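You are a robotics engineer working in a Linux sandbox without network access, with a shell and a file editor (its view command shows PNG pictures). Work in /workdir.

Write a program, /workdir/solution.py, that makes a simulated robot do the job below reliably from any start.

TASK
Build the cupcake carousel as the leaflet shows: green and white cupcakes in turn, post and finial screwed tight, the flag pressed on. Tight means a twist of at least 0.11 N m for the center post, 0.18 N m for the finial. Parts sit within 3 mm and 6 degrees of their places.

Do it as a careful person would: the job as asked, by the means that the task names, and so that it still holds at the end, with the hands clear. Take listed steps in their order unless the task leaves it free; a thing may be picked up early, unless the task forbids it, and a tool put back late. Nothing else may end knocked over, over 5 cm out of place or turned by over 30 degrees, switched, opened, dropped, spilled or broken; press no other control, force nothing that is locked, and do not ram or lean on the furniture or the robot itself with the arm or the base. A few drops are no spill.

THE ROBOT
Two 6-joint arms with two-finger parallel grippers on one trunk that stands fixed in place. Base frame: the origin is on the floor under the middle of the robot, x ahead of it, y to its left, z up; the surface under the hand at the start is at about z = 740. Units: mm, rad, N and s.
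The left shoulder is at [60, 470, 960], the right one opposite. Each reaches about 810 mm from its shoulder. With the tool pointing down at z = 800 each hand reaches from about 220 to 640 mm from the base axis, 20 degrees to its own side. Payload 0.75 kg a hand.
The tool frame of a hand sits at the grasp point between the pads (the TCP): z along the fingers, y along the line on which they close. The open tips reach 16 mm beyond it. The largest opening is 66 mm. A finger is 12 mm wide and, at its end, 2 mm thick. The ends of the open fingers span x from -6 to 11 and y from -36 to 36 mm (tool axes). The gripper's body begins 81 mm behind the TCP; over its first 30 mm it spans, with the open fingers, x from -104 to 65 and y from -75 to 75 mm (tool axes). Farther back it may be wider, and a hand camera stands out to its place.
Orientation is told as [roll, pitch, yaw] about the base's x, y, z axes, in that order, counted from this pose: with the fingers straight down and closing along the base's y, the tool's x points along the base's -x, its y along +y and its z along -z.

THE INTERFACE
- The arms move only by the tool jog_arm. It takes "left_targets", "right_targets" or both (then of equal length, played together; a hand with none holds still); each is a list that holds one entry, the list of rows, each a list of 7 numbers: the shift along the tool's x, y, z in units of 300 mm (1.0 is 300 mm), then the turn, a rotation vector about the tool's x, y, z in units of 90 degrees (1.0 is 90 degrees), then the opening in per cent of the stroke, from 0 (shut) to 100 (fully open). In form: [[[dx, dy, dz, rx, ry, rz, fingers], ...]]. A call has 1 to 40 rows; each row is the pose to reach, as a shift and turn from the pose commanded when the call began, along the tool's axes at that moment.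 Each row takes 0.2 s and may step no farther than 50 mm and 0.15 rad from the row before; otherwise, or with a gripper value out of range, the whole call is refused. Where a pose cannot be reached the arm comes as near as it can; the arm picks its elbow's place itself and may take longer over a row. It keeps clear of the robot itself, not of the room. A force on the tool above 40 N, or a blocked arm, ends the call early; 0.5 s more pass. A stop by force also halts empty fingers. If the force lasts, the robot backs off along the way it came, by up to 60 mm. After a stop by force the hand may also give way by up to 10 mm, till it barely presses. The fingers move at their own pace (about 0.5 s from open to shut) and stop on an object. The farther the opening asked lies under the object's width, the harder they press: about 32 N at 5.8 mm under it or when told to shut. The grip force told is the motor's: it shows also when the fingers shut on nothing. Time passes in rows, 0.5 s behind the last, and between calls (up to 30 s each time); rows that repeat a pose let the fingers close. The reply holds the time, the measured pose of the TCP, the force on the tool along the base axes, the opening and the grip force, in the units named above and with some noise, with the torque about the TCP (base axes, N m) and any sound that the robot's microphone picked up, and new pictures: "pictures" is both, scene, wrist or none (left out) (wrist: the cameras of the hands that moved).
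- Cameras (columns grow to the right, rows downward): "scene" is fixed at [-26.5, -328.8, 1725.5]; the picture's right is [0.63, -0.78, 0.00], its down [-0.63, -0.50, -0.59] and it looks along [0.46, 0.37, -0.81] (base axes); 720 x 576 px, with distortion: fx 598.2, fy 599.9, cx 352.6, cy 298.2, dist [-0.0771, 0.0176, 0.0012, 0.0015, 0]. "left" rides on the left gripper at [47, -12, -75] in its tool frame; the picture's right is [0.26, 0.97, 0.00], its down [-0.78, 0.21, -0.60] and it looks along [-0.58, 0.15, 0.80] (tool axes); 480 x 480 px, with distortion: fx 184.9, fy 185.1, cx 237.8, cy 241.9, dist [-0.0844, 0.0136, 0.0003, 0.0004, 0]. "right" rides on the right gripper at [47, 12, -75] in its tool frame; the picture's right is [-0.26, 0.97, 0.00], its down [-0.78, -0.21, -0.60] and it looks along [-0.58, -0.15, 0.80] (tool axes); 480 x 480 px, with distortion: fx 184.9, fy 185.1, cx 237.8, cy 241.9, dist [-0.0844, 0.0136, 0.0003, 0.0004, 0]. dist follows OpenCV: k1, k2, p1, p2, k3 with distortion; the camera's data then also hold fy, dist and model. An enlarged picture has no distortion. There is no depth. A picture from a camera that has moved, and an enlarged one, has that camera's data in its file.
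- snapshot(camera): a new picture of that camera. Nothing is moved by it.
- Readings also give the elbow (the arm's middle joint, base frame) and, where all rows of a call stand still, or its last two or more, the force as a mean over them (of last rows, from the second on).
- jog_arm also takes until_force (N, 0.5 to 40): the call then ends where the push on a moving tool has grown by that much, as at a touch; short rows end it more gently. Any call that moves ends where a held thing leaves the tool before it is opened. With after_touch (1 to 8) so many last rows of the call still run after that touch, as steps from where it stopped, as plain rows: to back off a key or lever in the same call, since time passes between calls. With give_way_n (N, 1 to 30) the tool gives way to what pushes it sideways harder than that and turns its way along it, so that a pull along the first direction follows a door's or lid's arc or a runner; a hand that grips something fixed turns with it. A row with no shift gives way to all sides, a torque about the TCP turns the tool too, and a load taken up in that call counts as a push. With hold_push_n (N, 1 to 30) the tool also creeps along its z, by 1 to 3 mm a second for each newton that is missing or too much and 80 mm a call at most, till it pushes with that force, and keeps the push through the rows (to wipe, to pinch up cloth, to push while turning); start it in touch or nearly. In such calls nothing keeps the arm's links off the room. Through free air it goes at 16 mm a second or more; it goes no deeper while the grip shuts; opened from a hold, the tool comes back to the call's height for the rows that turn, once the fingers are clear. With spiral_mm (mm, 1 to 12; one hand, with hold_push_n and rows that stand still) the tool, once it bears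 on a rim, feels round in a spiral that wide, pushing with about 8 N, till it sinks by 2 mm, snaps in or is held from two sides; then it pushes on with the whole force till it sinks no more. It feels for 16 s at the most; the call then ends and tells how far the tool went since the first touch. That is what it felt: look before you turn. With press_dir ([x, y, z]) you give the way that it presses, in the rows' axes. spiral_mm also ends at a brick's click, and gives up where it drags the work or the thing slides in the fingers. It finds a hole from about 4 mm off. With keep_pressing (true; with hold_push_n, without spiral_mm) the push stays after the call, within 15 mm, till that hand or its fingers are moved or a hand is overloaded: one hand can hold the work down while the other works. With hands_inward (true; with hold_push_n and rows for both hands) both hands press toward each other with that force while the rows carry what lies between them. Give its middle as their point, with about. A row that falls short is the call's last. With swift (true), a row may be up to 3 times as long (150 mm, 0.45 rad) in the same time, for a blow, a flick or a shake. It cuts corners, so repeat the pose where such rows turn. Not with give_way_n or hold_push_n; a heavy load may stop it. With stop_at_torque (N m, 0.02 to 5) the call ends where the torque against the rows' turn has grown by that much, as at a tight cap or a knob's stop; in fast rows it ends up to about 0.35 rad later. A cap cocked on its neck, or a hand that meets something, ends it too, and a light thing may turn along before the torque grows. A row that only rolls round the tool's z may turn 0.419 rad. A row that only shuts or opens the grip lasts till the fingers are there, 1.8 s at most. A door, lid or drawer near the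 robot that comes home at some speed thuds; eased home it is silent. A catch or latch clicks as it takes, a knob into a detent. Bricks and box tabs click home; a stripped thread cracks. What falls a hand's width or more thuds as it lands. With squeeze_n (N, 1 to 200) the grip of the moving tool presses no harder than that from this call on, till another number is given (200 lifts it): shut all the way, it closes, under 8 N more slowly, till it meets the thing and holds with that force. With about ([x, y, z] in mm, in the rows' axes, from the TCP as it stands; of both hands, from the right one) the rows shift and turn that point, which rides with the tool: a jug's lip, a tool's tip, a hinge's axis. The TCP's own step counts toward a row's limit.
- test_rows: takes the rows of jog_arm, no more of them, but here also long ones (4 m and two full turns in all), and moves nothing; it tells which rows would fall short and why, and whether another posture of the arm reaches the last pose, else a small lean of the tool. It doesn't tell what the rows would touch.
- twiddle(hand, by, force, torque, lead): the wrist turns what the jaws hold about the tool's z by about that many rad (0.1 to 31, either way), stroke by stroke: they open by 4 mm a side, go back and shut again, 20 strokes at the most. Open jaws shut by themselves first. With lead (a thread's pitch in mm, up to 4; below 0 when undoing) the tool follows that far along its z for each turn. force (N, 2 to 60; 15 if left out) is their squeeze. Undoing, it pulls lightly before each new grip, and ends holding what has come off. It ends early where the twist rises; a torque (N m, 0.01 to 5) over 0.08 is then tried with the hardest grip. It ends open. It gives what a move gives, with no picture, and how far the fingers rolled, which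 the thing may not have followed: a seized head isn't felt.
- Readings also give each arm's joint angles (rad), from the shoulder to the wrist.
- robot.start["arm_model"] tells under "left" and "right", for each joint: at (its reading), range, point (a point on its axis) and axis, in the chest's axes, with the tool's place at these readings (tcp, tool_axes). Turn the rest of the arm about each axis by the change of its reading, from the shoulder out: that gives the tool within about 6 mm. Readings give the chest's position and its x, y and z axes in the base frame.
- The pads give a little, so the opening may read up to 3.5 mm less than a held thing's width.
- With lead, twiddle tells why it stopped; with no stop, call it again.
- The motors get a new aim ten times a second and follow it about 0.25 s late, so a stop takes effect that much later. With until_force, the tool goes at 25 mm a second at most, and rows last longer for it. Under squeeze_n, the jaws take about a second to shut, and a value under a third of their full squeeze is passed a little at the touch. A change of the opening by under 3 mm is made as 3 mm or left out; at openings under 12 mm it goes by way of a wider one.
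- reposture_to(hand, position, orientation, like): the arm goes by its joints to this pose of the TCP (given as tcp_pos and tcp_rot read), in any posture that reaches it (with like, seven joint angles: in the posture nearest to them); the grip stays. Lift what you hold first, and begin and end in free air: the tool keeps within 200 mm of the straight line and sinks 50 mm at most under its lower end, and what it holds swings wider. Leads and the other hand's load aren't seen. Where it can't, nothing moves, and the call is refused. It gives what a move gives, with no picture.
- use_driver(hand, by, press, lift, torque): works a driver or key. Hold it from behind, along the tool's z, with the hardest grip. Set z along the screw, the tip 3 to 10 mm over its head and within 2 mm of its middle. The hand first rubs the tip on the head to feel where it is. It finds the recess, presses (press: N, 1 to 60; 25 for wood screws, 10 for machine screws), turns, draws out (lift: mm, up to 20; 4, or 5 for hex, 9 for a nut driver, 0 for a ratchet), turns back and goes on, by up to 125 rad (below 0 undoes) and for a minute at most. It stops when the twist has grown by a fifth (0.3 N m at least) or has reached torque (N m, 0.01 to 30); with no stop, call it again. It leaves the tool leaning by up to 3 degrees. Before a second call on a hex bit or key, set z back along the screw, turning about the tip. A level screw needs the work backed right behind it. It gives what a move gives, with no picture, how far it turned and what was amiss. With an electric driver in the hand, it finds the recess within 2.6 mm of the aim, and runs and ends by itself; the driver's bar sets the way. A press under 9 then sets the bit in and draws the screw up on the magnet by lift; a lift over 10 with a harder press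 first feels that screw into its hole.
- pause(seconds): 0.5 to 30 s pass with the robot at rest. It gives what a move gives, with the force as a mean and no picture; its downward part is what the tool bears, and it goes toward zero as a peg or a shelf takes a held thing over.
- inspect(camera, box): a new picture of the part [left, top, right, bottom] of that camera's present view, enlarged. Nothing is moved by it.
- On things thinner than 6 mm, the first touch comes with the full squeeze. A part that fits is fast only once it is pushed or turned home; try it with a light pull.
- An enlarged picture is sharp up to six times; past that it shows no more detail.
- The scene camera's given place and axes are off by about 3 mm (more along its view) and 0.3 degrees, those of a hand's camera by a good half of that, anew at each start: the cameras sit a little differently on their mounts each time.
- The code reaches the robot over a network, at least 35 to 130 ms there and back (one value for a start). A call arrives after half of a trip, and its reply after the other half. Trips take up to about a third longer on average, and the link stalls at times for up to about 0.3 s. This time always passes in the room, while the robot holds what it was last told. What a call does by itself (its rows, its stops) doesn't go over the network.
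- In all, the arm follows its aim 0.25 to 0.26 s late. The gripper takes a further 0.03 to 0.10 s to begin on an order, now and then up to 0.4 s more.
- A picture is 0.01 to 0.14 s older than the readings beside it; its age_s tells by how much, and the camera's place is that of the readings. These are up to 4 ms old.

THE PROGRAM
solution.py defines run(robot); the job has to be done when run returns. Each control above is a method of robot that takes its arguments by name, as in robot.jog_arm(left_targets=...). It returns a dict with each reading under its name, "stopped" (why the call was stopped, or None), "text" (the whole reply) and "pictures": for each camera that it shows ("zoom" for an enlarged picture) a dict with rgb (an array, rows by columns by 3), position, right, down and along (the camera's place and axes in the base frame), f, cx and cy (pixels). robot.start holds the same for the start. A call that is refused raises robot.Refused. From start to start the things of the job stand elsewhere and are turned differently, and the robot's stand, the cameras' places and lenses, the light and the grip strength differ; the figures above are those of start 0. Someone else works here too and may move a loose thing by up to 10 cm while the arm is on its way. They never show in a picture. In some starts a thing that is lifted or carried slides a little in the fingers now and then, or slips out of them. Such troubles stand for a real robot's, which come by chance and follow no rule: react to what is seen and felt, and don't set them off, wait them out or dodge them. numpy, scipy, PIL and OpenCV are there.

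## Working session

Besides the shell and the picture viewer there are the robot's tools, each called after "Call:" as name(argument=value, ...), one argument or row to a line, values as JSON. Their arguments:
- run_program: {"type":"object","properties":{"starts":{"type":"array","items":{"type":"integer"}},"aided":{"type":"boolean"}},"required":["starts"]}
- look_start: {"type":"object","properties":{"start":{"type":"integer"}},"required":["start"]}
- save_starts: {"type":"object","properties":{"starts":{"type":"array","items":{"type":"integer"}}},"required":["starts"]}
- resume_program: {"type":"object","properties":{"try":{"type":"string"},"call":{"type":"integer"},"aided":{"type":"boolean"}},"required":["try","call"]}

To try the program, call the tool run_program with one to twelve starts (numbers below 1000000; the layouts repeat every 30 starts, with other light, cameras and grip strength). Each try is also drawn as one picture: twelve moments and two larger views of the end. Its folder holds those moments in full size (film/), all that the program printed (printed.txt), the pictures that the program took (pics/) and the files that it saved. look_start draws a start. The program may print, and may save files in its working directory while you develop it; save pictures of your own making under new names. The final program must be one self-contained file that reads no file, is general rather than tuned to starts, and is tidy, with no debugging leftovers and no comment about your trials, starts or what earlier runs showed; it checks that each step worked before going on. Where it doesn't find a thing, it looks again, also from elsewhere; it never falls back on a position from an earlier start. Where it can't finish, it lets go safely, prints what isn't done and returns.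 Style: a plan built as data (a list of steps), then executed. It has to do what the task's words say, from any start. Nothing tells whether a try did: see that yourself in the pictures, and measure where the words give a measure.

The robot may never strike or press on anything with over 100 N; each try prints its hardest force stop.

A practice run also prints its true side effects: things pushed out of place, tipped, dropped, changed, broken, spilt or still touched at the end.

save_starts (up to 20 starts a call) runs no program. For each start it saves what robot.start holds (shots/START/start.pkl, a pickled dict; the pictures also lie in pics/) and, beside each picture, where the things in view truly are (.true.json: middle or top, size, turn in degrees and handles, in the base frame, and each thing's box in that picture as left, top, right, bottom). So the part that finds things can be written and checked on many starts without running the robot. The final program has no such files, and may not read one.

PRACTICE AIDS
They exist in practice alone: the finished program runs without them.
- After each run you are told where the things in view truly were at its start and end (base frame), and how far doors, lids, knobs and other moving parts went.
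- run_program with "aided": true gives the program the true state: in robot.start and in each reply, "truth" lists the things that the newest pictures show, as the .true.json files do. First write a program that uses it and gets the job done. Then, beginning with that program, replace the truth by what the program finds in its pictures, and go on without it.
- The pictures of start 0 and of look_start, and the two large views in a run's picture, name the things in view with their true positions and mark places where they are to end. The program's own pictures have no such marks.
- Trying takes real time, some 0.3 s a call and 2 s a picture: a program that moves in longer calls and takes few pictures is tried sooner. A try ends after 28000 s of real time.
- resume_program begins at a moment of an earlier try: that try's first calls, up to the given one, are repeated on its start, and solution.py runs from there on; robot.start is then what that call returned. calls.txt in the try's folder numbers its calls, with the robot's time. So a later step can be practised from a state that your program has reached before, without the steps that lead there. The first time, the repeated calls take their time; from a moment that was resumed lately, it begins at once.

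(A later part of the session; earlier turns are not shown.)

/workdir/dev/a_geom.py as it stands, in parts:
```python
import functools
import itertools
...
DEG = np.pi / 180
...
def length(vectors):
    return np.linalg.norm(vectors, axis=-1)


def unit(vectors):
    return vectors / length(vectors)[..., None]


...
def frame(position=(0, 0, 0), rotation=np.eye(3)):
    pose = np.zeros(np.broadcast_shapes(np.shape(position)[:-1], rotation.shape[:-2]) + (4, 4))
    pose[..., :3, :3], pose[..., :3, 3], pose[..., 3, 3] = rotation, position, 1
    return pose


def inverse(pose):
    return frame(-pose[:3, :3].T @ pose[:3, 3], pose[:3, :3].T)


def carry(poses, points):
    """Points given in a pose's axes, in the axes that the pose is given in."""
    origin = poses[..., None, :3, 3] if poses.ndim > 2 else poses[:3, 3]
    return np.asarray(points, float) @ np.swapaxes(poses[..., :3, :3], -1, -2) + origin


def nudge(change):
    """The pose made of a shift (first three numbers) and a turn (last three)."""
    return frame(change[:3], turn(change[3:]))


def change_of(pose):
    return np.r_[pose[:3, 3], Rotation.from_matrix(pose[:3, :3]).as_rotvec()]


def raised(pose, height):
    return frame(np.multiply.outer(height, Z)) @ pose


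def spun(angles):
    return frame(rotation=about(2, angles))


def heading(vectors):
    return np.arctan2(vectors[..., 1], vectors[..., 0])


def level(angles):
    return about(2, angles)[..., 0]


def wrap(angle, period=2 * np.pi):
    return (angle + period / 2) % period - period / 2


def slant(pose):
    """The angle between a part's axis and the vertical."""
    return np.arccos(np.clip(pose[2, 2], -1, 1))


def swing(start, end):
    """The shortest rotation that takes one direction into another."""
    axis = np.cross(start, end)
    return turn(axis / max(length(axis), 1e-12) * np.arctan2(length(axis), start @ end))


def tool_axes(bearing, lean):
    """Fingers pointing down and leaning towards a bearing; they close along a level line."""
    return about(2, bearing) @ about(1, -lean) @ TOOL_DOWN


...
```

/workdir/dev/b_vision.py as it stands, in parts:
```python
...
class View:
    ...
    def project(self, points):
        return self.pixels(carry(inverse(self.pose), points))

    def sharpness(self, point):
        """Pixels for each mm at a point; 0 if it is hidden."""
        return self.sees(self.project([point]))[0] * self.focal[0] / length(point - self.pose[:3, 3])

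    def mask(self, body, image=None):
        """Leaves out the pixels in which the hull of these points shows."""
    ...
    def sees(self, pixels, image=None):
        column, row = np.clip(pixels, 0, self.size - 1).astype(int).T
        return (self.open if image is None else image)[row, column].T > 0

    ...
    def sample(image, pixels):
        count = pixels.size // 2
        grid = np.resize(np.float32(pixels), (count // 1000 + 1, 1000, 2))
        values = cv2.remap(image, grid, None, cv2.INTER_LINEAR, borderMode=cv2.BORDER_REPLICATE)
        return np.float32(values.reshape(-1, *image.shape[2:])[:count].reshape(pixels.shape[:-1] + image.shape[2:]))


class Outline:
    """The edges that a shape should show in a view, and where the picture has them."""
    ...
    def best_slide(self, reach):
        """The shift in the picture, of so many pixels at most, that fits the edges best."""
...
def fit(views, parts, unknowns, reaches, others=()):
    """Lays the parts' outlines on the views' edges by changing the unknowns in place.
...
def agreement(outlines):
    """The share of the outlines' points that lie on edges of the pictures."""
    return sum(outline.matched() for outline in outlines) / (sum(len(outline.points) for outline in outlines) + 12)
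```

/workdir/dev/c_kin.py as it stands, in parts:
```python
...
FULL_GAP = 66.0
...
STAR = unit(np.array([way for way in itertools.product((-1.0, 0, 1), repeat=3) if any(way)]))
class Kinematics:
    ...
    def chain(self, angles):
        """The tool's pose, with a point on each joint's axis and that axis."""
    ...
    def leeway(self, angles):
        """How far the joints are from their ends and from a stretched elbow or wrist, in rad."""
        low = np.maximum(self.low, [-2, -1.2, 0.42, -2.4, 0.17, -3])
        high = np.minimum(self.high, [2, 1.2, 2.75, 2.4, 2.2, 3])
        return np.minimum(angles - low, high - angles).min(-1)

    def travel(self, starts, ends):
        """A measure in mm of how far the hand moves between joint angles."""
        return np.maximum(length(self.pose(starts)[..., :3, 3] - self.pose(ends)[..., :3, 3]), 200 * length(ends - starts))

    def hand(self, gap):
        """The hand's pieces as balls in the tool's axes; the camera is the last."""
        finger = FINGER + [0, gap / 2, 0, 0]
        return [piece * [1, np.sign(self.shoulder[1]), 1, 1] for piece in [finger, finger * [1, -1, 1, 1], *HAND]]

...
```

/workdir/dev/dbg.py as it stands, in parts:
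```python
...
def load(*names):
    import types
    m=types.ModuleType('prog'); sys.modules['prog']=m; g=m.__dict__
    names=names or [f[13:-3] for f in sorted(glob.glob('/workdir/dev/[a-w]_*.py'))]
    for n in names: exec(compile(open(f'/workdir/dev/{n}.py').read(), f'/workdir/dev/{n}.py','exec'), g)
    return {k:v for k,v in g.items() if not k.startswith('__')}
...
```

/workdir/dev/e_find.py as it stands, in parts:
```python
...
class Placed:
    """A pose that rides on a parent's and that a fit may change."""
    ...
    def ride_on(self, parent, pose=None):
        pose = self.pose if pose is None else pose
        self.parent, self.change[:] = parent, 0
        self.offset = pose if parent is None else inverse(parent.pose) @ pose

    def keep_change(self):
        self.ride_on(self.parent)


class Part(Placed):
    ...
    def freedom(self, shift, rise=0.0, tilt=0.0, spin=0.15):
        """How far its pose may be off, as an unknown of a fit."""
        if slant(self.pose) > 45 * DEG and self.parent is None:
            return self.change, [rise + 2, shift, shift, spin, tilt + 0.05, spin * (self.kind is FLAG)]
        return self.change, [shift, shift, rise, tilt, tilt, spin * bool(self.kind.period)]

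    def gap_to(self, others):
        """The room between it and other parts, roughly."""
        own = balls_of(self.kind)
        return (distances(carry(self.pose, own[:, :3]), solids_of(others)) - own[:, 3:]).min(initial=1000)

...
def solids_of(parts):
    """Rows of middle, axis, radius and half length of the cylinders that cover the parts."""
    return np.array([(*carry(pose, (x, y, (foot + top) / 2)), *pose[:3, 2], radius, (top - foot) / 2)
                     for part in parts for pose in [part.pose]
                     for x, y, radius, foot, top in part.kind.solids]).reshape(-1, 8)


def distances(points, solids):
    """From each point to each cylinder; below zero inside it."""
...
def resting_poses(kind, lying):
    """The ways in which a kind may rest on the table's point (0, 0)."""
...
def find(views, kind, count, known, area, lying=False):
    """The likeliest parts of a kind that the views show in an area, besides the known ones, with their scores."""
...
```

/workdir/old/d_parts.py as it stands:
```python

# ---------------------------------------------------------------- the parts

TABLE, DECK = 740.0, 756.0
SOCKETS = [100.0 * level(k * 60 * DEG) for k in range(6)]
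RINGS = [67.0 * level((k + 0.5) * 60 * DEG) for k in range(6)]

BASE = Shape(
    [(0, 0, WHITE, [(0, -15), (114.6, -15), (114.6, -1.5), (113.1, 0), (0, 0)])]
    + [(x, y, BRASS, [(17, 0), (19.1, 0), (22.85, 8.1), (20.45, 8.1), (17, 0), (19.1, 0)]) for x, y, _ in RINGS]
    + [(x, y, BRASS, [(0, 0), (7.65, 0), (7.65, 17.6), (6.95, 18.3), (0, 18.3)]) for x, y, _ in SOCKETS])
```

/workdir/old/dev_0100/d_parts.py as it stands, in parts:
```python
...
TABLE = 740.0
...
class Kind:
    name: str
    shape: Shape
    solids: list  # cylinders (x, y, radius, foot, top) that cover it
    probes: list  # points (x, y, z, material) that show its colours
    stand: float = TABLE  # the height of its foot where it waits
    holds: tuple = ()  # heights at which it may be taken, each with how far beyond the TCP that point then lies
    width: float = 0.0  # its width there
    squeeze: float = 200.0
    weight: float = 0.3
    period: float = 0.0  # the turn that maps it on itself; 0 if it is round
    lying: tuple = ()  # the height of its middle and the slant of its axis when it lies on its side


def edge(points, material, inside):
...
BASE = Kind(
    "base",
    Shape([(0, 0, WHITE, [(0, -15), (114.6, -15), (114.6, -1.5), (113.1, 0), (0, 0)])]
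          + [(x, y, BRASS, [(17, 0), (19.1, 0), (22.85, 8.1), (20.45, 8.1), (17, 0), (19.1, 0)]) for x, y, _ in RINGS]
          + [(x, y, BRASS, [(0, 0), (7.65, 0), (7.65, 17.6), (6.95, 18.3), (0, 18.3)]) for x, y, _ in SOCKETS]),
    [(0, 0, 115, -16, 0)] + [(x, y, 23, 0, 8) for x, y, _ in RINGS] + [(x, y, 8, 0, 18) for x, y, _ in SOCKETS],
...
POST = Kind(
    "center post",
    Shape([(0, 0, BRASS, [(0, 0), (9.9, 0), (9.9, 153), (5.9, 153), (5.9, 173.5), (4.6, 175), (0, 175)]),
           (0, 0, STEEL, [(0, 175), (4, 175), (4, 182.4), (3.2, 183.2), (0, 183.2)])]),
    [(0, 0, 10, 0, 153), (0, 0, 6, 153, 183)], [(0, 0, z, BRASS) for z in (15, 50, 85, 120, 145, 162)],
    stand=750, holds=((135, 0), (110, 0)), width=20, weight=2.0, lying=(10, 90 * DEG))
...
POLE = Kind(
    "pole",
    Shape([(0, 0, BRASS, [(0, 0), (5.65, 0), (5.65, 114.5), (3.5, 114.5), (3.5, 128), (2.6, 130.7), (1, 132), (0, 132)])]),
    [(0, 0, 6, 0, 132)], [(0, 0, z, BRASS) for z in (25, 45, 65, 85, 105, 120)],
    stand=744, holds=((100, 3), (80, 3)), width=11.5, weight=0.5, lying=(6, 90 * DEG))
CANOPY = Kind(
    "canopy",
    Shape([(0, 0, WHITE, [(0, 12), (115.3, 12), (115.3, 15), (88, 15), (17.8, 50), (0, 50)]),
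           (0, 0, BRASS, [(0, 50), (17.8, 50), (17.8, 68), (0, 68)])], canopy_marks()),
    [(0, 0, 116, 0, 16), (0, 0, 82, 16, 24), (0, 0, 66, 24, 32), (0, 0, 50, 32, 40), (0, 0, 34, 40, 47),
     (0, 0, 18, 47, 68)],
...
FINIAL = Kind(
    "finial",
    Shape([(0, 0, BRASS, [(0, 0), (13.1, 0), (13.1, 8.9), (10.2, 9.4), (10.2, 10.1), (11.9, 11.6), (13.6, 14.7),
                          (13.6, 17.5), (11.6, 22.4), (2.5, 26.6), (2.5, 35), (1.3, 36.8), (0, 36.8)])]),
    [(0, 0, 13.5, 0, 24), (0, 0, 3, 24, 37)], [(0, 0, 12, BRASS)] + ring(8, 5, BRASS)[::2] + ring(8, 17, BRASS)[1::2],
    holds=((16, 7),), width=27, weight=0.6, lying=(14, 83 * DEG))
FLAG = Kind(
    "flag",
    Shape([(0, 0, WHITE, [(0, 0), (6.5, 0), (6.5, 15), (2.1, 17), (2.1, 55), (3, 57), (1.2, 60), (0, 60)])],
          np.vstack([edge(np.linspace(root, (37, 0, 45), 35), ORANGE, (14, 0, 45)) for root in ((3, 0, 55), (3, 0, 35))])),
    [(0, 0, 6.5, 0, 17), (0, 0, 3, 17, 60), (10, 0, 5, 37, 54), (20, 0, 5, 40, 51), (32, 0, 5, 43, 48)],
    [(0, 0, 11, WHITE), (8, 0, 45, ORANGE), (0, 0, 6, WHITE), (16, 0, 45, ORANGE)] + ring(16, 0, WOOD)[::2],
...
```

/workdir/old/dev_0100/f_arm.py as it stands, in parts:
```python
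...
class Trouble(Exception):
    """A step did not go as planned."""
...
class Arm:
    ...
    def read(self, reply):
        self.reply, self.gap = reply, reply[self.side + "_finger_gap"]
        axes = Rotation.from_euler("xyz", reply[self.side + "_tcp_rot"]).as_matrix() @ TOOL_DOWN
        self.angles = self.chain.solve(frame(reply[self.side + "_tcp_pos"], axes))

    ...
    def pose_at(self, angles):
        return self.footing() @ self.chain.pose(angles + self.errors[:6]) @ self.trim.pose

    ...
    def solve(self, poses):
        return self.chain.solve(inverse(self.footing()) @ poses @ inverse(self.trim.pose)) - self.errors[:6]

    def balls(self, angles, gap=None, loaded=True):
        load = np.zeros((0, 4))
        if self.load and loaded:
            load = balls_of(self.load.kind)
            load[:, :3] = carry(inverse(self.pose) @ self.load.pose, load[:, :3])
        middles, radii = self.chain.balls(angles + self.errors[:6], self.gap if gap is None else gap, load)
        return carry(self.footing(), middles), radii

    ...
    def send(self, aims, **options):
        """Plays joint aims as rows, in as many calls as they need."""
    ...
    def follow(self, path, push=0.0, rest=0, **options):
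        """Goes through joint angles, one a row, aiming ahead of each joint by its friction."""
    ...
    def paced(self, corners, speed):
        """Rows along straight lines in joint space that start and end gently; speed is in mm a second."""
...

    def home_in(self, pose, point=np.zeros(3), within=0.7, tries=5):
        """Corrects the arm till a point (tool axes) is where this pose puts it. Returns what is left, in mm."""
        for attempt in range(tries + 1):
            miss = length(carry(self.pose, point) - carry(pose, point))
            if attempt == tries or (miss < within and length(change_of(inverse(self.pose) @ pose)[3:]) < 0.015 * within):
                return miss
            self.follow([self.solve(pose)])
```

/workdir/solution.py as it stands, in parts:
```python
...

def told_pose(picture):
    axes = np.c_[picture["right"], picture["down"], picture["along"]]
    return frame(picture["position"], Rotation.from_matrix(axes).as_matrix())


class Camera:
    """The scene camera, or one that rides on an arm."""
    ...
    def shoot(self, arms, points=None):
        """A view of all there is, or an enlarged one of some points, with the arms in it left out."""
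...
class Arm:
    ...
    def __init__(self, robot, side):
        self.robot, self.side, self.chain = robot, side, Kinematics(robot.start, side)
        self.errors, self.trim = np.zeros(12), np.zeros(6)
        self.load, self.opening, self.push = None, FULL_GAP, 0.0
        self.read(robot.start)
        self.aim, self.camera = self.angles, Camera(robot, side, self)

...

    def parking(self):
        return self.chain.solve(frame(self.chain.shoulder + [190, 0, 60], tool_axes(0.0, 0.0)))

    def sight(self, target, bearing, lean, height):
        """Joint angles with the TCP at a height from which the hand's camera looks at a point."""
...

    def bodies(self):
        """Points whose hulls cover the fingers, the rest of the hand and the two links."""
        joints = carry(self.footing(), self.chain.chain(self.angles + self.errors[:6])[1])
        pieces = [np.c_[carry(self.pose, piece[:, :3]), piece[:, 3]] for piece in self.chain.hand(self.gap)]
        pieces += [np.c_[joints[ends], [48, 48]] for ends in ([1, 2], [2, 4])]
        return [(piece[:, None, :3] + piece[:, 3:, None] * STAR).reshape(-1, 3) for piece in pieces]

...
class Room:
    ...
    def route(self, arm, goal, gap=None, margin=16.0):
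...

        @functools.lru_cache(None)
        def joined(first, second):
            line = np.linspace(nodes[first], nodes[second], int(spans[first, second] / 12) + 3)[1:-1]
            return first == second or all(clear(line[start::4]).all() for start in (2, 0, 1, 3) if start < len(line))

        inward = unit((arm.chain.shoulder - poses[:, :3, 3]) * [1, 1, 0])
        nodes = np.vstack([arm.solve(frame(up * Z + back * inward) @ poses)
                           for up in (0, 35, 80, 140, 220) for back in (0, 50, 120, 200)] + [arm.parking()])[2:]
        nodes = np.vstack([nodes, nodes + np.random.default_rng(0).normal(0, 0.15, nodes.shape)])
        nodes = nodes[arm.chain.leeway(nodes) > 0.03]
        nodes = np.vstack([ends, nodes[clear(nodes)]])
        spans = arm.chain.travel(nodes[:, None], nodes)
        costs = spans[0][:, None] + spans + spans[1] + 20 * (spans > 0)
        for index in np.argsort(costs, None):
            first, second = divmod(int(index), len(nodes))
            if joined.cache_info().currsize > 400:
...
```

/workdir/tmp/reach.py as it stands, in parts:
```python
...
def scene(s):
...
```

```bash
cd /workdir; python3 - <<'E'
p='dev/f_arm.py'; s=open(p).read()
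s=s.replace('''    def parking(self):
        return self.chain.solve(frame(self.chain.shoulder + [190, 0, 60], tool_axes(0.0, 0.0)))

''','')
s=s.replace("self.load, self.opening, self.push = None, FULL_GAP, 0.0","self.grip, self.load, self.opening, self.push = Placed(parent=self), None, FULL_GAP, 0.0")
s=s.replace("self.aim, self.camera = self.angles, Camera(robot, side, self)","self.aim, self.parking, self.camera = self.angles, self.angles, Camera(robot, side, self)")
s=s.replace('''    def bodies(self):''','''    def bodies(self, angles):''')
s=s.replace("self.chain.chain(self.angles + self.errors[:6])[1])","self.chain.chain(angles + self.errors[:6])[1])")
s=s.replace("np.c_[carry(self.pose, piece[:, :3]), piece[:, 3]]","np.c_[carry(self.pose_at(angles), piece[:, :3]), piece[:, 3]]")
s=s.replace("arm.bodies()[:3","arm.bodies(arm.angles)[:3")
s=s.replace('''    def home_in(''','''    def set_fingers(self, opening, squeeze=200.0):
        """Opens or shuts the fingers while the arm keeps its aim."""
        self.opening = min(opening, FULL_GAP)
        self.send([self.aim] * (3 if opening else 8 if squeeze < 8 else 5), squeeze_n=float(squeeze))

    def home_in(''')
open(p,'w').write(s)

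p='dev/d_parts.py'; s=open(p).read()
s=s.replace("    lying: tuple = ()  # the height of its middle and the slant of its axis when it lies on its side\n","    lying: tuple = ()  # the height of its middle and the slant of its axis when it lies on its side\n    play: float = 7.0  # the room left beside each finger when it is taken\n")
open(p,'w').write(s)
E
cat > dev/g_plan.py <<'E'


# ---------------------------------------------------------------- planning

BEARINGS = np.arange(48) * 7.5 * DEG
LEANS = np.array([-95, -80, -65, -55, -45, -37, -30, -23, -15, 0, 12, 22, 30, 37, 44, 51, 58, 65, 72, 80, 95]) * DEG
BACK_OFF = frame(-45 * Z)
EASY = 0.3


class Seat(Placed):
    """Where a part goes, how deep it sinks into that place, and the turn that maps the place on itself."""

    def __init__(self, offset, parent=None, depth=4.0, period=0.0):
        super().__init__(offset, parent)
        self.depth, self.period = depth, period


@functools.lru_cache(None)
def grips_on(kind):
    """Tool poses in a part's axes, by hold and lean and then by bearing, with a cost for each hold and lean."""
    grips = np.array([frame(Z * height, tool_axes(0.0, lean)) @ frame(-Z * short)
                      for height, short in kind.holds for lean in LEANS])
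    costs = 0.06 * np.arange(len(kind.holds))[:, None] + 0.12 * np.abs(LEANS - 15 * DEG)
    return spun(BEARINGS) @ grips[:, None], costs.reshape(-1, 1)


def best_link(kind, taking, placing, period):
    """From the ease of each grip at two places: the worth of the best carry between them, its ease and its grip."""
    grips, costs = grips_on(kind)
    step = max(1, round(period / BEARINGS[1]))
    placing = np.max([np.roll(placing, shift, 1) for shift in range(0, len(BEARINGS), step)], 0)
    ease = np.minimum(taking, placing)
    worth = ease + 0.1 * (taking + placing) - costs
    best = np.unravel_index(worth.argmax(), worth.shape)
    return worth[best], ease[best], grips[best]


class Room:
    """Knows what stands where, and finds grips and ways that keep clear of it."""

    def __init__(self, arms):
        self.arms, self.parts, self.fixtures, self.free_spots = arms, [], np.zeros((0, 8)), np.zeros((0, 3))

    def loose(self, kind):
        return [part for part in self.parts if part.kind is kind and not part.done]

    def other(self, arm):
        return self.arms[arm is self.arms[0]]

    def bulk(self, arm, angles, margin=0.0):
        """Cylinders that cover an arm's forearm and hand."""
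        return np.array([(*middle, *Z, size + margin, size + margin) for middle, size in zip(*arm.balls(angles))
                         if size > 8])

    def solids(self, without=()):
        columns = [(*arm.chain.shoulder - 160 * Z, *Z, 95, 200) for arm in self.arms]
        return np.vstack([self.fixtures, columns, solids_of(part for part in self.parts if part not in without)])

    def clearance(self, arm, angles, gap=None, loaded=True, solids=None):
        """The least room around an arm at each of these joint angles, up to 40 mm."""
        if solids is None:
            solids = np.vstack([self.solids([arm.load]), self.bulk(self.other(arm), self.other(arm).angles, 18)])
        middles, radii = arm.balls(angles, gap, loaded)
        room = np.minimum(middles[..., 2] - TABLE, 830 - np.abs(middles[..., 1])) - radii
        points, axes = middles.reshape(-1, 3), solids[:, 3:6]
        reach = solids[:, 6:7] * np.sqrt(np.maximum(1 - axes ** 2, 0)) + solids[:, 7:8] * np.abs(axes) + 60
        near = ((solids[:, :3] + reach > points.min(0)) & (solids[:, :3] - reach < points.max(0))).all(1)
        for block in np.array_split(solids[near], near.sum() * len(points) // 200000 + 1):
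            if len(block):
                room = np.minimum(room, distances(np.float32(middles), np.float32(block)).min(-1) - radii)
        return np.minimum(room.min(-1), 40)

    def route(self, arm, goal, margin=16.0):
        """Corners in joint space of a way from where the arm is to a goal."""
        ends, gap = np.array([arm.angles, goal]), max(arm.gap, arm.opening)
        poses, tight = arm.pose_at(ends), self.clearance(arm, ends, gap) - 1.5
        plumb = unit(poses[:, 2, :3].sum(0))

        def clear(angles):
            away = arm.chain.travel(angles[:, None], ends)
            room = self.clearance(arm, angles, gap) >= np.minimum((tight + 0.12 * away).min(1), margin)
            tipped = arm.pose_at(angles)[:, 2, :3] @ plumb < poses[0, 2, :3] @ plumb - 0.15
            return room & ~(tipped & bool(arm.load))

        @functools.lru_cache(None)
        def joined(first, second):
            line = np.linspace(nodes[first], nodes[second], int(spans[first, second] / 12) + 3)[1:-1]
            return first == second or all(clear(line[start::4]).all() for start in (2, 0, 1, 3) if start < len(line))

        inward = unit((arm.chain.shoulder - poses[:, :3, 3]) * [1, 1, 0])
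        nodes = np.vstack([arm.solve(frame(up * Z + back * inward) @ poses)
                           for up in (0, 35, 80, 140, 220) for back in (0, 50, 120, 200)][1:]
                          + [arm.solve(poses @ frame(-back * Z)) for back in (40, 100)] + [arm.parking])
        nodes = np.vstack([nodes, nodes + np.random.default_rng(0).normal(0, 0.15, nodes.shape)])
        nodes = nodes[arm.chain.leeway(nodes) > 0.03]
        nodes = np.vstack([ends, nodes[clear(nodes)]])
        spans = arm.chain.travel(nodes[:, None], nodes)
        costs = spans[0][:, None] + spans + spans[1] + 20 * (spans > 0)
        for index in np.argsort(costs, None):
            first, second = divmod(int(index), len(nodes))
            if joined.cache_info().currsize > 400:
                break
            if joined(0, first) and joined(second, 1) and joined(first, second):
                return nodes[[0, first, second, 1]]
        raise Trouble(f"the {arm.side} arm has no free way")

    def go(self, arm, goal, speed=160.0):
        """Takes an arm to a goal, after the other one has got out of its way."""
        other = self.other(arm)
        if self.clearance(arm, goal, solids=self.bulk(other, other.angles, 18)) < 20 and not other.load:
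            other.follow(other.paced(self.route(other, other.parking), speed))
        arm.drift[:] = 0
        arm.follow(arm.paced(self.route(arm, goal), speed))

    def ease(self, arm, part, pose, tools, depth, gap):
        """How comfortably a hand gets to, from and up from a part with each tool pose: 1 is well, below 0 not at all."""
        shape, tools = tools.shape[:-2], tools.reshape(-1, 4, 4)
        stages = [tools, tools @ BACK_OFF, tools @ frame(BACK_OFF[:3, 3] / 2)]
        stages += [raised(tools, height) for height in np.linspace(0, depth + 12, 2 + int(depth / 40))[1:]]
        angles = arm.solve(np.array(stages))
        ease = np.minimum(arm.chain.leeway(angles).min(0) / 0.22, 1)
        ease[np.abs(angles - angles[0]).max((0, 2)) > 0.5 + depth / 200] = -1
        around = self.solids([part])
        for stage, joints in enumerate(angles):
            able = np.flatnonzero(ease > 0)
            solids = np.vstack([around, solids_of([Part(part.kind, pose)])]) if stage < 3 else around
            for batch in np.array_split(able, len(able) // 100 + 1) if len(able) else ():
                room = self.clearance(arm, joints[batch], min(gap, FULL_GAP), False, solids)
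                ease[batch] = np.minimum(ease[batch], np.interp(room, [-20, 0, 2.5, 5, 9, 20], [-1, 0, 0.35, 0.7, 0.9, 1]))
        return ease.reshape(shape)

    def ease_at(self, arm, part, pose, depth=16.0):
        """The ease of every grip on a part in a pose."""
        return self.ease(arm, part, pose, pose @ grips_on(part.kind)[0], depth, part.kind.width + 2 * part.kind.play)

    def placing(self, arm, seat):
        """The easiest tool pose that puts what an arm holds on a seat, with its ease."""
        grip, spins = inverse(arm.load.pose) @ arm.pose, np.arange(0, 2 * np.pi - 0.01, seat.period or BEARINGS[1])
        start = 0 if seat.period else heading((inverse(seat.pose) @ arm.load.pose)[:3, 0])
        tools = seat.pose @ spun(start + spins) @ grip
        ease = self.ease(arm, arm.load, seat.pose, tools, seat.depth, arm.load.kind.width + 10)
        best = (ease + 0.3 * arm.chain.leeway(arm.solve(tools)).clip(-1, 0.5) + 0.02 * np.cos(spins)).argmax()
        return ease[best], tools[best]

    def rests(self, part, sockets):
        """Places where a part may wait for another grip."""
        if part.kind is POLE:
            return [seat for seat in sockets if Part(POLE, seat.pose).gap_to(set(self.parts) - {part, seat.parent}) > 0]
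        room = distances(self.free_spots + 12 * Z, self.solids([part])).min(1) - part.kind.solids[0][2]
        worth = np.minimum(room, 70) - 0.25 * np.max([length(self.free_spots - arm.chain.shoulder) for arm in self.arms], 0)
        spots = []
        while len(spots) < 3 and (room > 20).any():
            spots.append(self.free_spots[np.where(room > 20, worth, -np.inf).argmax()])
            room[length(self.free_spots - spots[-1]) < 90] = 0
        seats = [Seat(frame(spot)) for spot in spots]
        if slant(part.pose) > 45 * DEG:
            rests = resting_poses(part.kind, True)
            seats += [Seat(frame(spot - TABLE * Z) @ rest) for spot in spots[:2] for rest in rests[::len(rests) // 6]]
        return seats

    def choose(self, kind, seat, sockets):
        """Which arm takes which part with which grip, and where to: the seat, or a rest on the way to it."""
        parts = self.loose(kind)
        if not parts:
            raise Lost(f"no {kind.name} is in sight")
        placing = {arm: self.ease_at(arm, parts[0], seat.pose, seat.depth) for arm in self.arms}
        taking = {(arm, part): self.ease_at(arm, part, part.pose) for arm in self.arms for part in parts}
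        plans = [(*best_link(kind, table, placing[arm], seat.period), arm, part, seat)
                 for (arm, part), table in taking.items()]
        if max(plan[1] for plan in plans) < 2 * EASY:
            part = max(parts, key=lambda part: max(taking[arm, part].max() for arm in self.arms))
            for rest in self.rests(part, sockets):
                there = {arm: self.ease_at(arm, part, rest.pose) for arm in self.arms}
                onward = max(best_link(kind, there[arm], placing[arm], seat.period)[:2] for arm in self.arms)
                for arm in self.arms:
                    worth, ease, grip = best_link(kind, taking[arm, part], there[arm], 0.0)
                    plans.append((min(worth, onward[0]) - EASY, min(ease, onward[1]), grip, arm, part, rest))
        _, ease, grip, arm, part, stop = max(plans, key=lambda plan: (plan[1] > 0, plan[0]))
        if ease <= 0:
            raise Trouble(f"no hand can bring a {kind.name} to its place")
        return arm, part, grip, stop
E
python3 - <<'E'
p='/workdir/dev/f_arm.py'; s=open(p).read()
s=s.replace('''def told_pose(''','''class Lost(Trouble):
    """Something is not where it was."""


def told_pose(''',1)
open(p,'w').write(s)
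E
cat > dev/h_eyes.py <<'E'


# ---------------------------------------------------------------- looking

TABLE_AREA = ((200, -650), (850, 760))
WOOD_COLOUR = np.array([1.37, 1.0, 0.745])
SEEN = 0.3  # the least agreement of an outline with the picture


def disc(middle, radius):
    return middle + radius * level(np.arange(12) * 30 * DEG)


def padded(points, margin):
    return (points[:, None] + margin * STAR).reshape(-1, 3)


def acquire(view, part, reach):
    """Turns a view so that a part's outline falls on the part, if it is within so many rad."""
    outline = Outline(view, part.kind.shape, inverse(view.pose) @ part.pose)
    if len(outline.points) < 50:
        return 0.0
    right, down = outline.best_slide(reach * view.focal[0]) / view.focal
    middle = carry(inverse(view.pose), part.pose[:3, 3])
    view.change[3:] += change_of(frame(rotation=swing(unit(middle / middle[2] + [right, down, 0]), unit(middle))))[3:]
    return agreement(fit([view], [part], [view.freedom(8, 0.06)], (10, 6, 3))[:, 0])


class Eyes:
    """Finds the parts and keeps track of them."""

    def __init__(self, robot, room, stock):
        self.room, self.arms, self.stock = room, room.arms, stock
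        self.scene, self.base = Camera(robot, "scene"), None
        for arm in self.arms:
            outwards = -np.sign(arm.chain.shoulder[1]) * np.array([0, -25, -50, -75]) * DEG
            poses = frame(arm.chain.shoulder + 190 * level(outwards) + 60 * Z, tool_axes(outwards, 0.0))
            arm.parking = max(arm.solve(poses), key=lambda angles: self.table_in_sight(arm, angles) - abs(angles[0]))

    def table_in_sight(self, arm, angles):
        lens = self.scene.lens
        image = lens.open.copy()
        for body in arm.bodies(angles):
            lens.mask(body, image)
        places = np.array(list(itertools.product(range(280, 700, 40), range(-480, 600, 40), [TABLE])))
        return lens.sees(lens.project(places), image) @ (0.1 + (length(places - [490, 50, TABLE]) < 180))

    def sights(self, arm, target, count, heights=(985, 1045)):
        """Joint angles, as unlike each other as may be, from which a hand's camera sees a point."""
        angles = np.array([arm.sight(target, bearing * DEG, lean * DEG, height) for height in heights
                           for bearing in range(-45, 46, 15) for lean in (-25, -12, 0, 10, 20, 32)])
        angles = angles[(arm.chain.leeway(angles) > 0.15) & (self.room.clearance(arm, angles) > 18)]
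        away = length(arm.pose_at(angles)[:, :3, 3] - target)
        angles, chosen = angles[away < away.min(initial=np.inf) + 220], []
        while len(chosen) < min(count, len(angles)):
            spread = length(angles[:, None] - np.array(chosen)).min(1) if chosen else -away[away < away.min() + 220]
            chosen.append(angles[spread.argmax()])
        return chosen

    def tour(self, arm, goals, close_up=None):
        """Views from each of these joint angles; the arm ends parked."""
        views = []
        while goals:
            goal = goals.pop(int(np.argmin(arm.chain.travel(arm.angles, np.array(goals)))))
            with contextlib.suppress(Trouble):
                self.room.go(arm, goal)
                views.append(arm.camera.shoot(self.arms))
                if close_up is not None and views[-1].sharpness(close_up.mean(0)):
                    views.append(arm.camera.shoot(self.arms, close_up))
        self.room.go(arm, arm.parking)
        return views

    def scene_views(self):
        corners = np.array(list(itertools.product((230, 700), (-220, 220), (TABLE, TABLE + 110))))
        return [self.scene.shoot(self.arms, corners + y * Y) for y in (-280, 60, 400)]

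    def side_sights(self, arm, count):
        return self.sights(arm, np.array([460, 100 + 0.72 * arm.chain.shoulder[1], TABLE]), count)

    def find_base(self):
        """Looks for the base with the scene camera, then with each hand."""
        middle, area = np.array([490, 50, TABLE]), ((300, -250), (720, 350))
        for arm in (None, *self.arms):
            views = self.tour(arm, self.sights(arm, middle, 2)) if arm else [self.scene.shoot(self.arms, disc(middle, 330))]
            for view in views:
                for score, base in find([view], BASE, 1, [], area):
                    if score > SEEN:
                        return base
        raise Trouble("the base is nowhere to be seen")

    def calibrate(self):
        """Finds the base, and from many views of it the errors of the arms and cameras. Returns the views."""
        self.room.fixtures = np.array([(450, 0, TABLE, *Z, 700, 205)], float)
        for arm in self.arms:
            self.room.go(arm, arm.parking)
        base = self.base = self.find_base()
        middle = base.pose[:3, 3]
        views = [*self.scene_views(), self.scene.shoot(self.arms, disc(middle, 130))]
        for arm in self.arms:
            views += self.tour(arm, self.sights(arm, middle, 6) + self.side_sights(arm, 3), disc(middle, 165))
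        unknowns, good = [base.freedom(20, spin=0.1), (self.scene.errors, [3, 3, 5, 0.005, 0.005, 0.005])], []
        for camera in (self.scene, *(arm.camera for arm in self.arms)):
            own = [view for view in views if view.camera is camera]
            scores = np.array([acquire(view, base, 0.17 if camera.arm else 0.03) for view in own])
            fitting = [view for view, score in zip(own, scores) if score > max(0.6 * scores.max(), SEEN)]
            if camera.arm and len(fitting) < 4:
                raise Trouble(f"the {camera.name} camera does not make out the base")
            for view in set(own) - set(fitting):
                view.change[:] = 0
            self.take_tint(camera, fitting, own)
            good += fitting
        for arm in self.arms:
            unknowns += [(arm.errors, [0.02] * 5 + [0.05, 3, 3, 2, 0.004, 0.004, 0.004]),
                         (arm.camera.errors, [1.8, 1.8, 2.5, 0.003, 0.003, 0.003])]
        fit(good, [base], unknowns + [view.freedom(0.3, 0.001) for view in good], (6, 4, 2))
        far = heading(middle - self.arms[0].chain.shoulder) - heading(base.pose[:3, 0])
        base.ride_on(None, base.pose @ spun(far - wrap(far, BASE.period)))
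        base.done, self.room.parts = True, [base]
        self.room.fixtures = np.zeros((0, 8))
        return [view for view in views if view.distortion.any() or view.camera is self.scene]

    def take_tint(self, camera, fitting, views):
        """Takes a camera's colour cast from the table around the base."""
        points = np.vstack([disc(self.base.pose[:3, 3] - 16 * Z, radius) for radius in (130, 142, 154)])
        colours = np.vstack([WOOD_COLOUR * 100] + [view.sample(view.rgb, pixels)[view.sees(pixels)] + 1
                                                   for view in fitting for pixels in [view.project(points)]])
        camera.tint = np.median(colours / colours[:, 1:2], 0) / WOOD_COLOUR
        for view in views:
            view.maps.clear()

    def take_stock(self, views):
        """Finds all loose parts anew. Returns whether none is missing."""
        room, complete = self.room, True
        room.parts = [part for part in room.parts if part.done or any(part is arm.load for arm in self.arms)]
        for kind, count in self.stock.items():
            count -= sum(part.kind is kind for part in room.parts)
            found = []
            for lying in (False, True)[:1 + bool(kind.lying)]:
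                if sum(score > 1.5 * SEEN for score, _ in found) < count or (count and kind is FINIAL):
                    found += find(views, kind, count, room.parts, TABLE_AREA, lying)
            for score, part in sorted(found, key=lambda pair: -pair[0]):
                if count and score > 0.8 * SEEN and part.gap_to(room.parts) > -5:
                    room.parts.append(part)
                    count -= 1
            complete &= count == 0
            for view in views:
                view.maps.clear()
        self.note_fixtures()
        return complete

    def note_fixtures(self):
        """Infers the rack, the board, the leaflet and the free table from the parts."""
        room, middle = self.room, self.base.pose[:3, 3] * [1, 1, 0]
        loose = [part for part in room.parts if not part.done and part.parent is None]
        standing = [part for part in loose if slant(part.pose) < 0.3]
        fixtures = [(*part.pose[:2, 3], 750, *Z, 25, 10) for part in standing if part.kind is POLE]
        board = np.array([part.pose[:2, 3] for part in standing if part.kind in (POST, FLAG)])
        if len(board) and length(board[0] - board[-1]) < 170:
            fixtures += [(*place, 745, *Z, 28, 5) for place in np.linspace(board[0], board[-1], 6)]
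        if not len(room.free_spots):
            places = np.array([part.pose[:3, 3] for part in [self.base, *loose]])[:, :2]
            leaflet = middle + [(290, y, TABLE + 110) for y in range(-150, 301, 50)]
            fixtures += [(*place, *Z, 55, 130) for place in leaflet if length(places - place[:2]).min() > 95]
            border = cv2.convexHull(np.float32(np.vstack([places, disc(middle, 165)[:, :2]])))
            room.free_spots = np.array([(x, y, TABLE) for x in range(200, 700, 20) for y in range(-500, 600, 20)
                                        if cv2.pointPolygonTest(border, (x, y), False) > 0])
        room.fixtures = np.unique(np.vstack([room.fixtures, *fixtures]).round(), axis=0)

    def survey(self, views=()):
        """Finds all loose parts, looking from more places while any is missing."""
        views = list(views)
        for count in (2, 5):
            if views and self.take_stock(views):
                return
            for arm in sorted(self.arms, key=lambda arm: bool(arm.load)):
                if not arm.load:
                    goals = self.side_sights(arm, count)[-3:] + self.sights(arm, self.base.pose[:3, 3], count)[-2:]
                    views += self.tour(arm, goals)
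            views = views[-14:] + self.scene_views()
        self.take_stock(views)

    def check_part(self, arm, part):
        """Corrects a resting part's pose by what a hand's camera sees of it."""
        views = [arm.camera.shoot(self.arms, padded(part.hull(), 14))]
        start, lying = part.pose, slant(part.pose) > 45 * DEG
        outline = Outline(views[0], part.kind.shape, inverse(views[0].pose) @ start)
        guesses = [start]
        if len(outline.points):
            right, down = outline.best_slide(11 * np.median(outline.scale)) / np.median(outline.scale)
            shift, sight = views[0].pose[:3, :3] @ [right, down, 0], unit(start[:3, 3] - views[0].pose[:3, 3])
            guesses.append(frame(shift - sight * shift[2] / min(sight[2], -0.4)) @ start)
        if lying:
            views.append(self.scene.shoot(self.arms, padded(part.hull(), 14)))
            middle = frame(carry(start, part.kind.shape.middle))
            guesses += [middle @ spun(angle) @ inverse(middle) @ raised(guesses[-1], rise)
                        for angle in np.arange(12) * 30 * DEG for rise in (0, 10)]
        loose = [view.freedom(2, 0.001) for view in views[1:]]
        return self.best_of(part, guesses, lambda: fit(views, [part], [part.freedom(6, 1.5, 0.01), *loose], (5, 2.5, 1.2),
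                                                       self.room.parts))

    @staticmethod
    def best_of(placed, guesses, fitting, enough=0.8):
        """Fits from each guess of a pose and keeps the best. Returns its agreement."""
        start, results = placed.pose, []
        for guess in guesses:
            placed.ride_on(placed.parent, guess)
            results.append((agreement(fitting()[:, 0]), placed.pose))
            if results[-1][0] > enough:
                break
        score, pose = max(results, key=lambda result: result[0])
        placed.ride_on(placed.parent, pose if score > SEEN else start)
        return score

    def check_grip(self, arm):
        """Finds how a part sits in the fingers; it may have slid or swung in them."""
        part = arm.load
        views, start = [arm.camera.shoot(self.arms, padded(part.hull(), 10))], arm.grip.pose
        guesses = [frame(-slide * Z) @ start @ nudge([0, 0, 0, 0, swung * DEG, 0])
                   for slide in (0, 7, 16) for swung in (0, 10, -10, 22, -22, 40, -40)]
        return self.best_of(arm.grip, guesses, lambda: fit(views, [part], [(arm.grip.change, [4, 1, 4, 0.02, 0.08, 0.03])],
                                                           (5, 2.5, 1.2), self.room.parts), 0.55)

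    def post_watcher(self, arm, angles, target):
        """Sends the other hand to where it sees a point from the side while this arm works at these angles."""
        room, watcher = self.room, self.room.other(arm)
        options = np.array([watcher.angles] + [
            watcher.sight(target, bearing * DEG, lean * DEG, target[2] + rise) for bearing in range(-45, 46, 15)
            for lean, rise in ((0, 150), (15, 110), (15, 170), (30, 70), (30, 120), (42, 50), (42, 85))])
        solids = np.vstack([room.solids([arm.load]), room.bulk(arm, angles, 45), room.bulk(arm, arm.angles, 25)])
        able = (watcher.chain.leeway(options) > 0.1) & (room.clearance(watcher, options, solids=solids) > 20)
        eyes = watcher.camera.pose_at(options)
        sight, own = target - eyes[:, :3, 3], target - arm.camera.pose_at(angles)[:3, 3]
        marks = target + 10 * Z + np.array([0 * X, 14 * X, -14 * X, 14 * Y, -14 * Y, 25 * Z])
        rays = marks[:, None] + np.linspace(0.08, 0.8, 25)[:, None] * (eyes[:, None, None, :3, 3] - marks[:, None])
        hidden = (distances(rays, np.vstack([room.solids([arm.load]), room.bulk(arm, angles)])).min((-1, -2)) < 0).mean(1)
        worth = np.abs(np.sin(heading(sight) - heading(own))) - 2 * hidden - length(sight) / 700 + 0.6 * unit(sight)[:, 2]
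        worth += 0.2 * (np.arange(len(options)) == 0) - 9 * ((unit(sight) * eyes[:, :3, 2]).sum(1) < np.cos(17 * DEG))
        best = np.where(able, worth, -np.inf).argmax()
        if best:
            room.go(watcher, options[best])

    def check_seat(self, arm, part, seat):
        """Measures a part, held or not, against the carousel with all cameras. Returns the agreement of each."""
        hull, middle = part.hull(), seat.pose[:3, 3]
        around = np.vstack([disc(middle, 50), disc(middle + seat.depth * Z, 20), padded(hull, 8)])
        low = around[around[:, 2] < max(hull[:, 2].min(), middle[2] + seat.depth) + 70]
        views = [arm.camera.shoot(self.arms, low)]
        views += [camera.shoot(self.arms, around) for camera in (self.room.other(arm).camera, self.scene)]
        guides = [other for other in self.room.parts if other.done and other.kind in (POST, CANOPY, FINIAL) and other is not part]
        unknowns = [(arm.trim, [1.5, 1.5, 1.5, 0.005, 0.005, 0.005]), self.base.freedom(2, spin=0.02),
                    views[1].freedom(1.5, 0.005), views[2].freedom(0.7, 0.0005)]
        unknowns += [guide.freedom(0.3, 0.5, 0.002, 0.005) for guide in guides]
        unknowns.append((arm.grip.change, [2.5, 0.7, 2.5, 0.012, 0.04, 0.015]) if part is arm.load
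                        else part.freedom(3, 4, 0.05, 0.05))
        outlines = fit(views, [part, self.base, *guides], unknowns, (5, 2.5, 1.2), self.room.parts)
        for placed in (self.base, arm.grip, part):
            placed.keep_change()
        return agreement(outlines[:, 0]), agreement(outlines[:, 1:].ravel())
E
sed -i 's/^import functools/import contextlib\nimport functools/' dev/a_geom.py; sed -i 's/ + \[arm.parking()\]/ + [arm.parking]/' dev/g_plan.py
```

```text
(no output)
```

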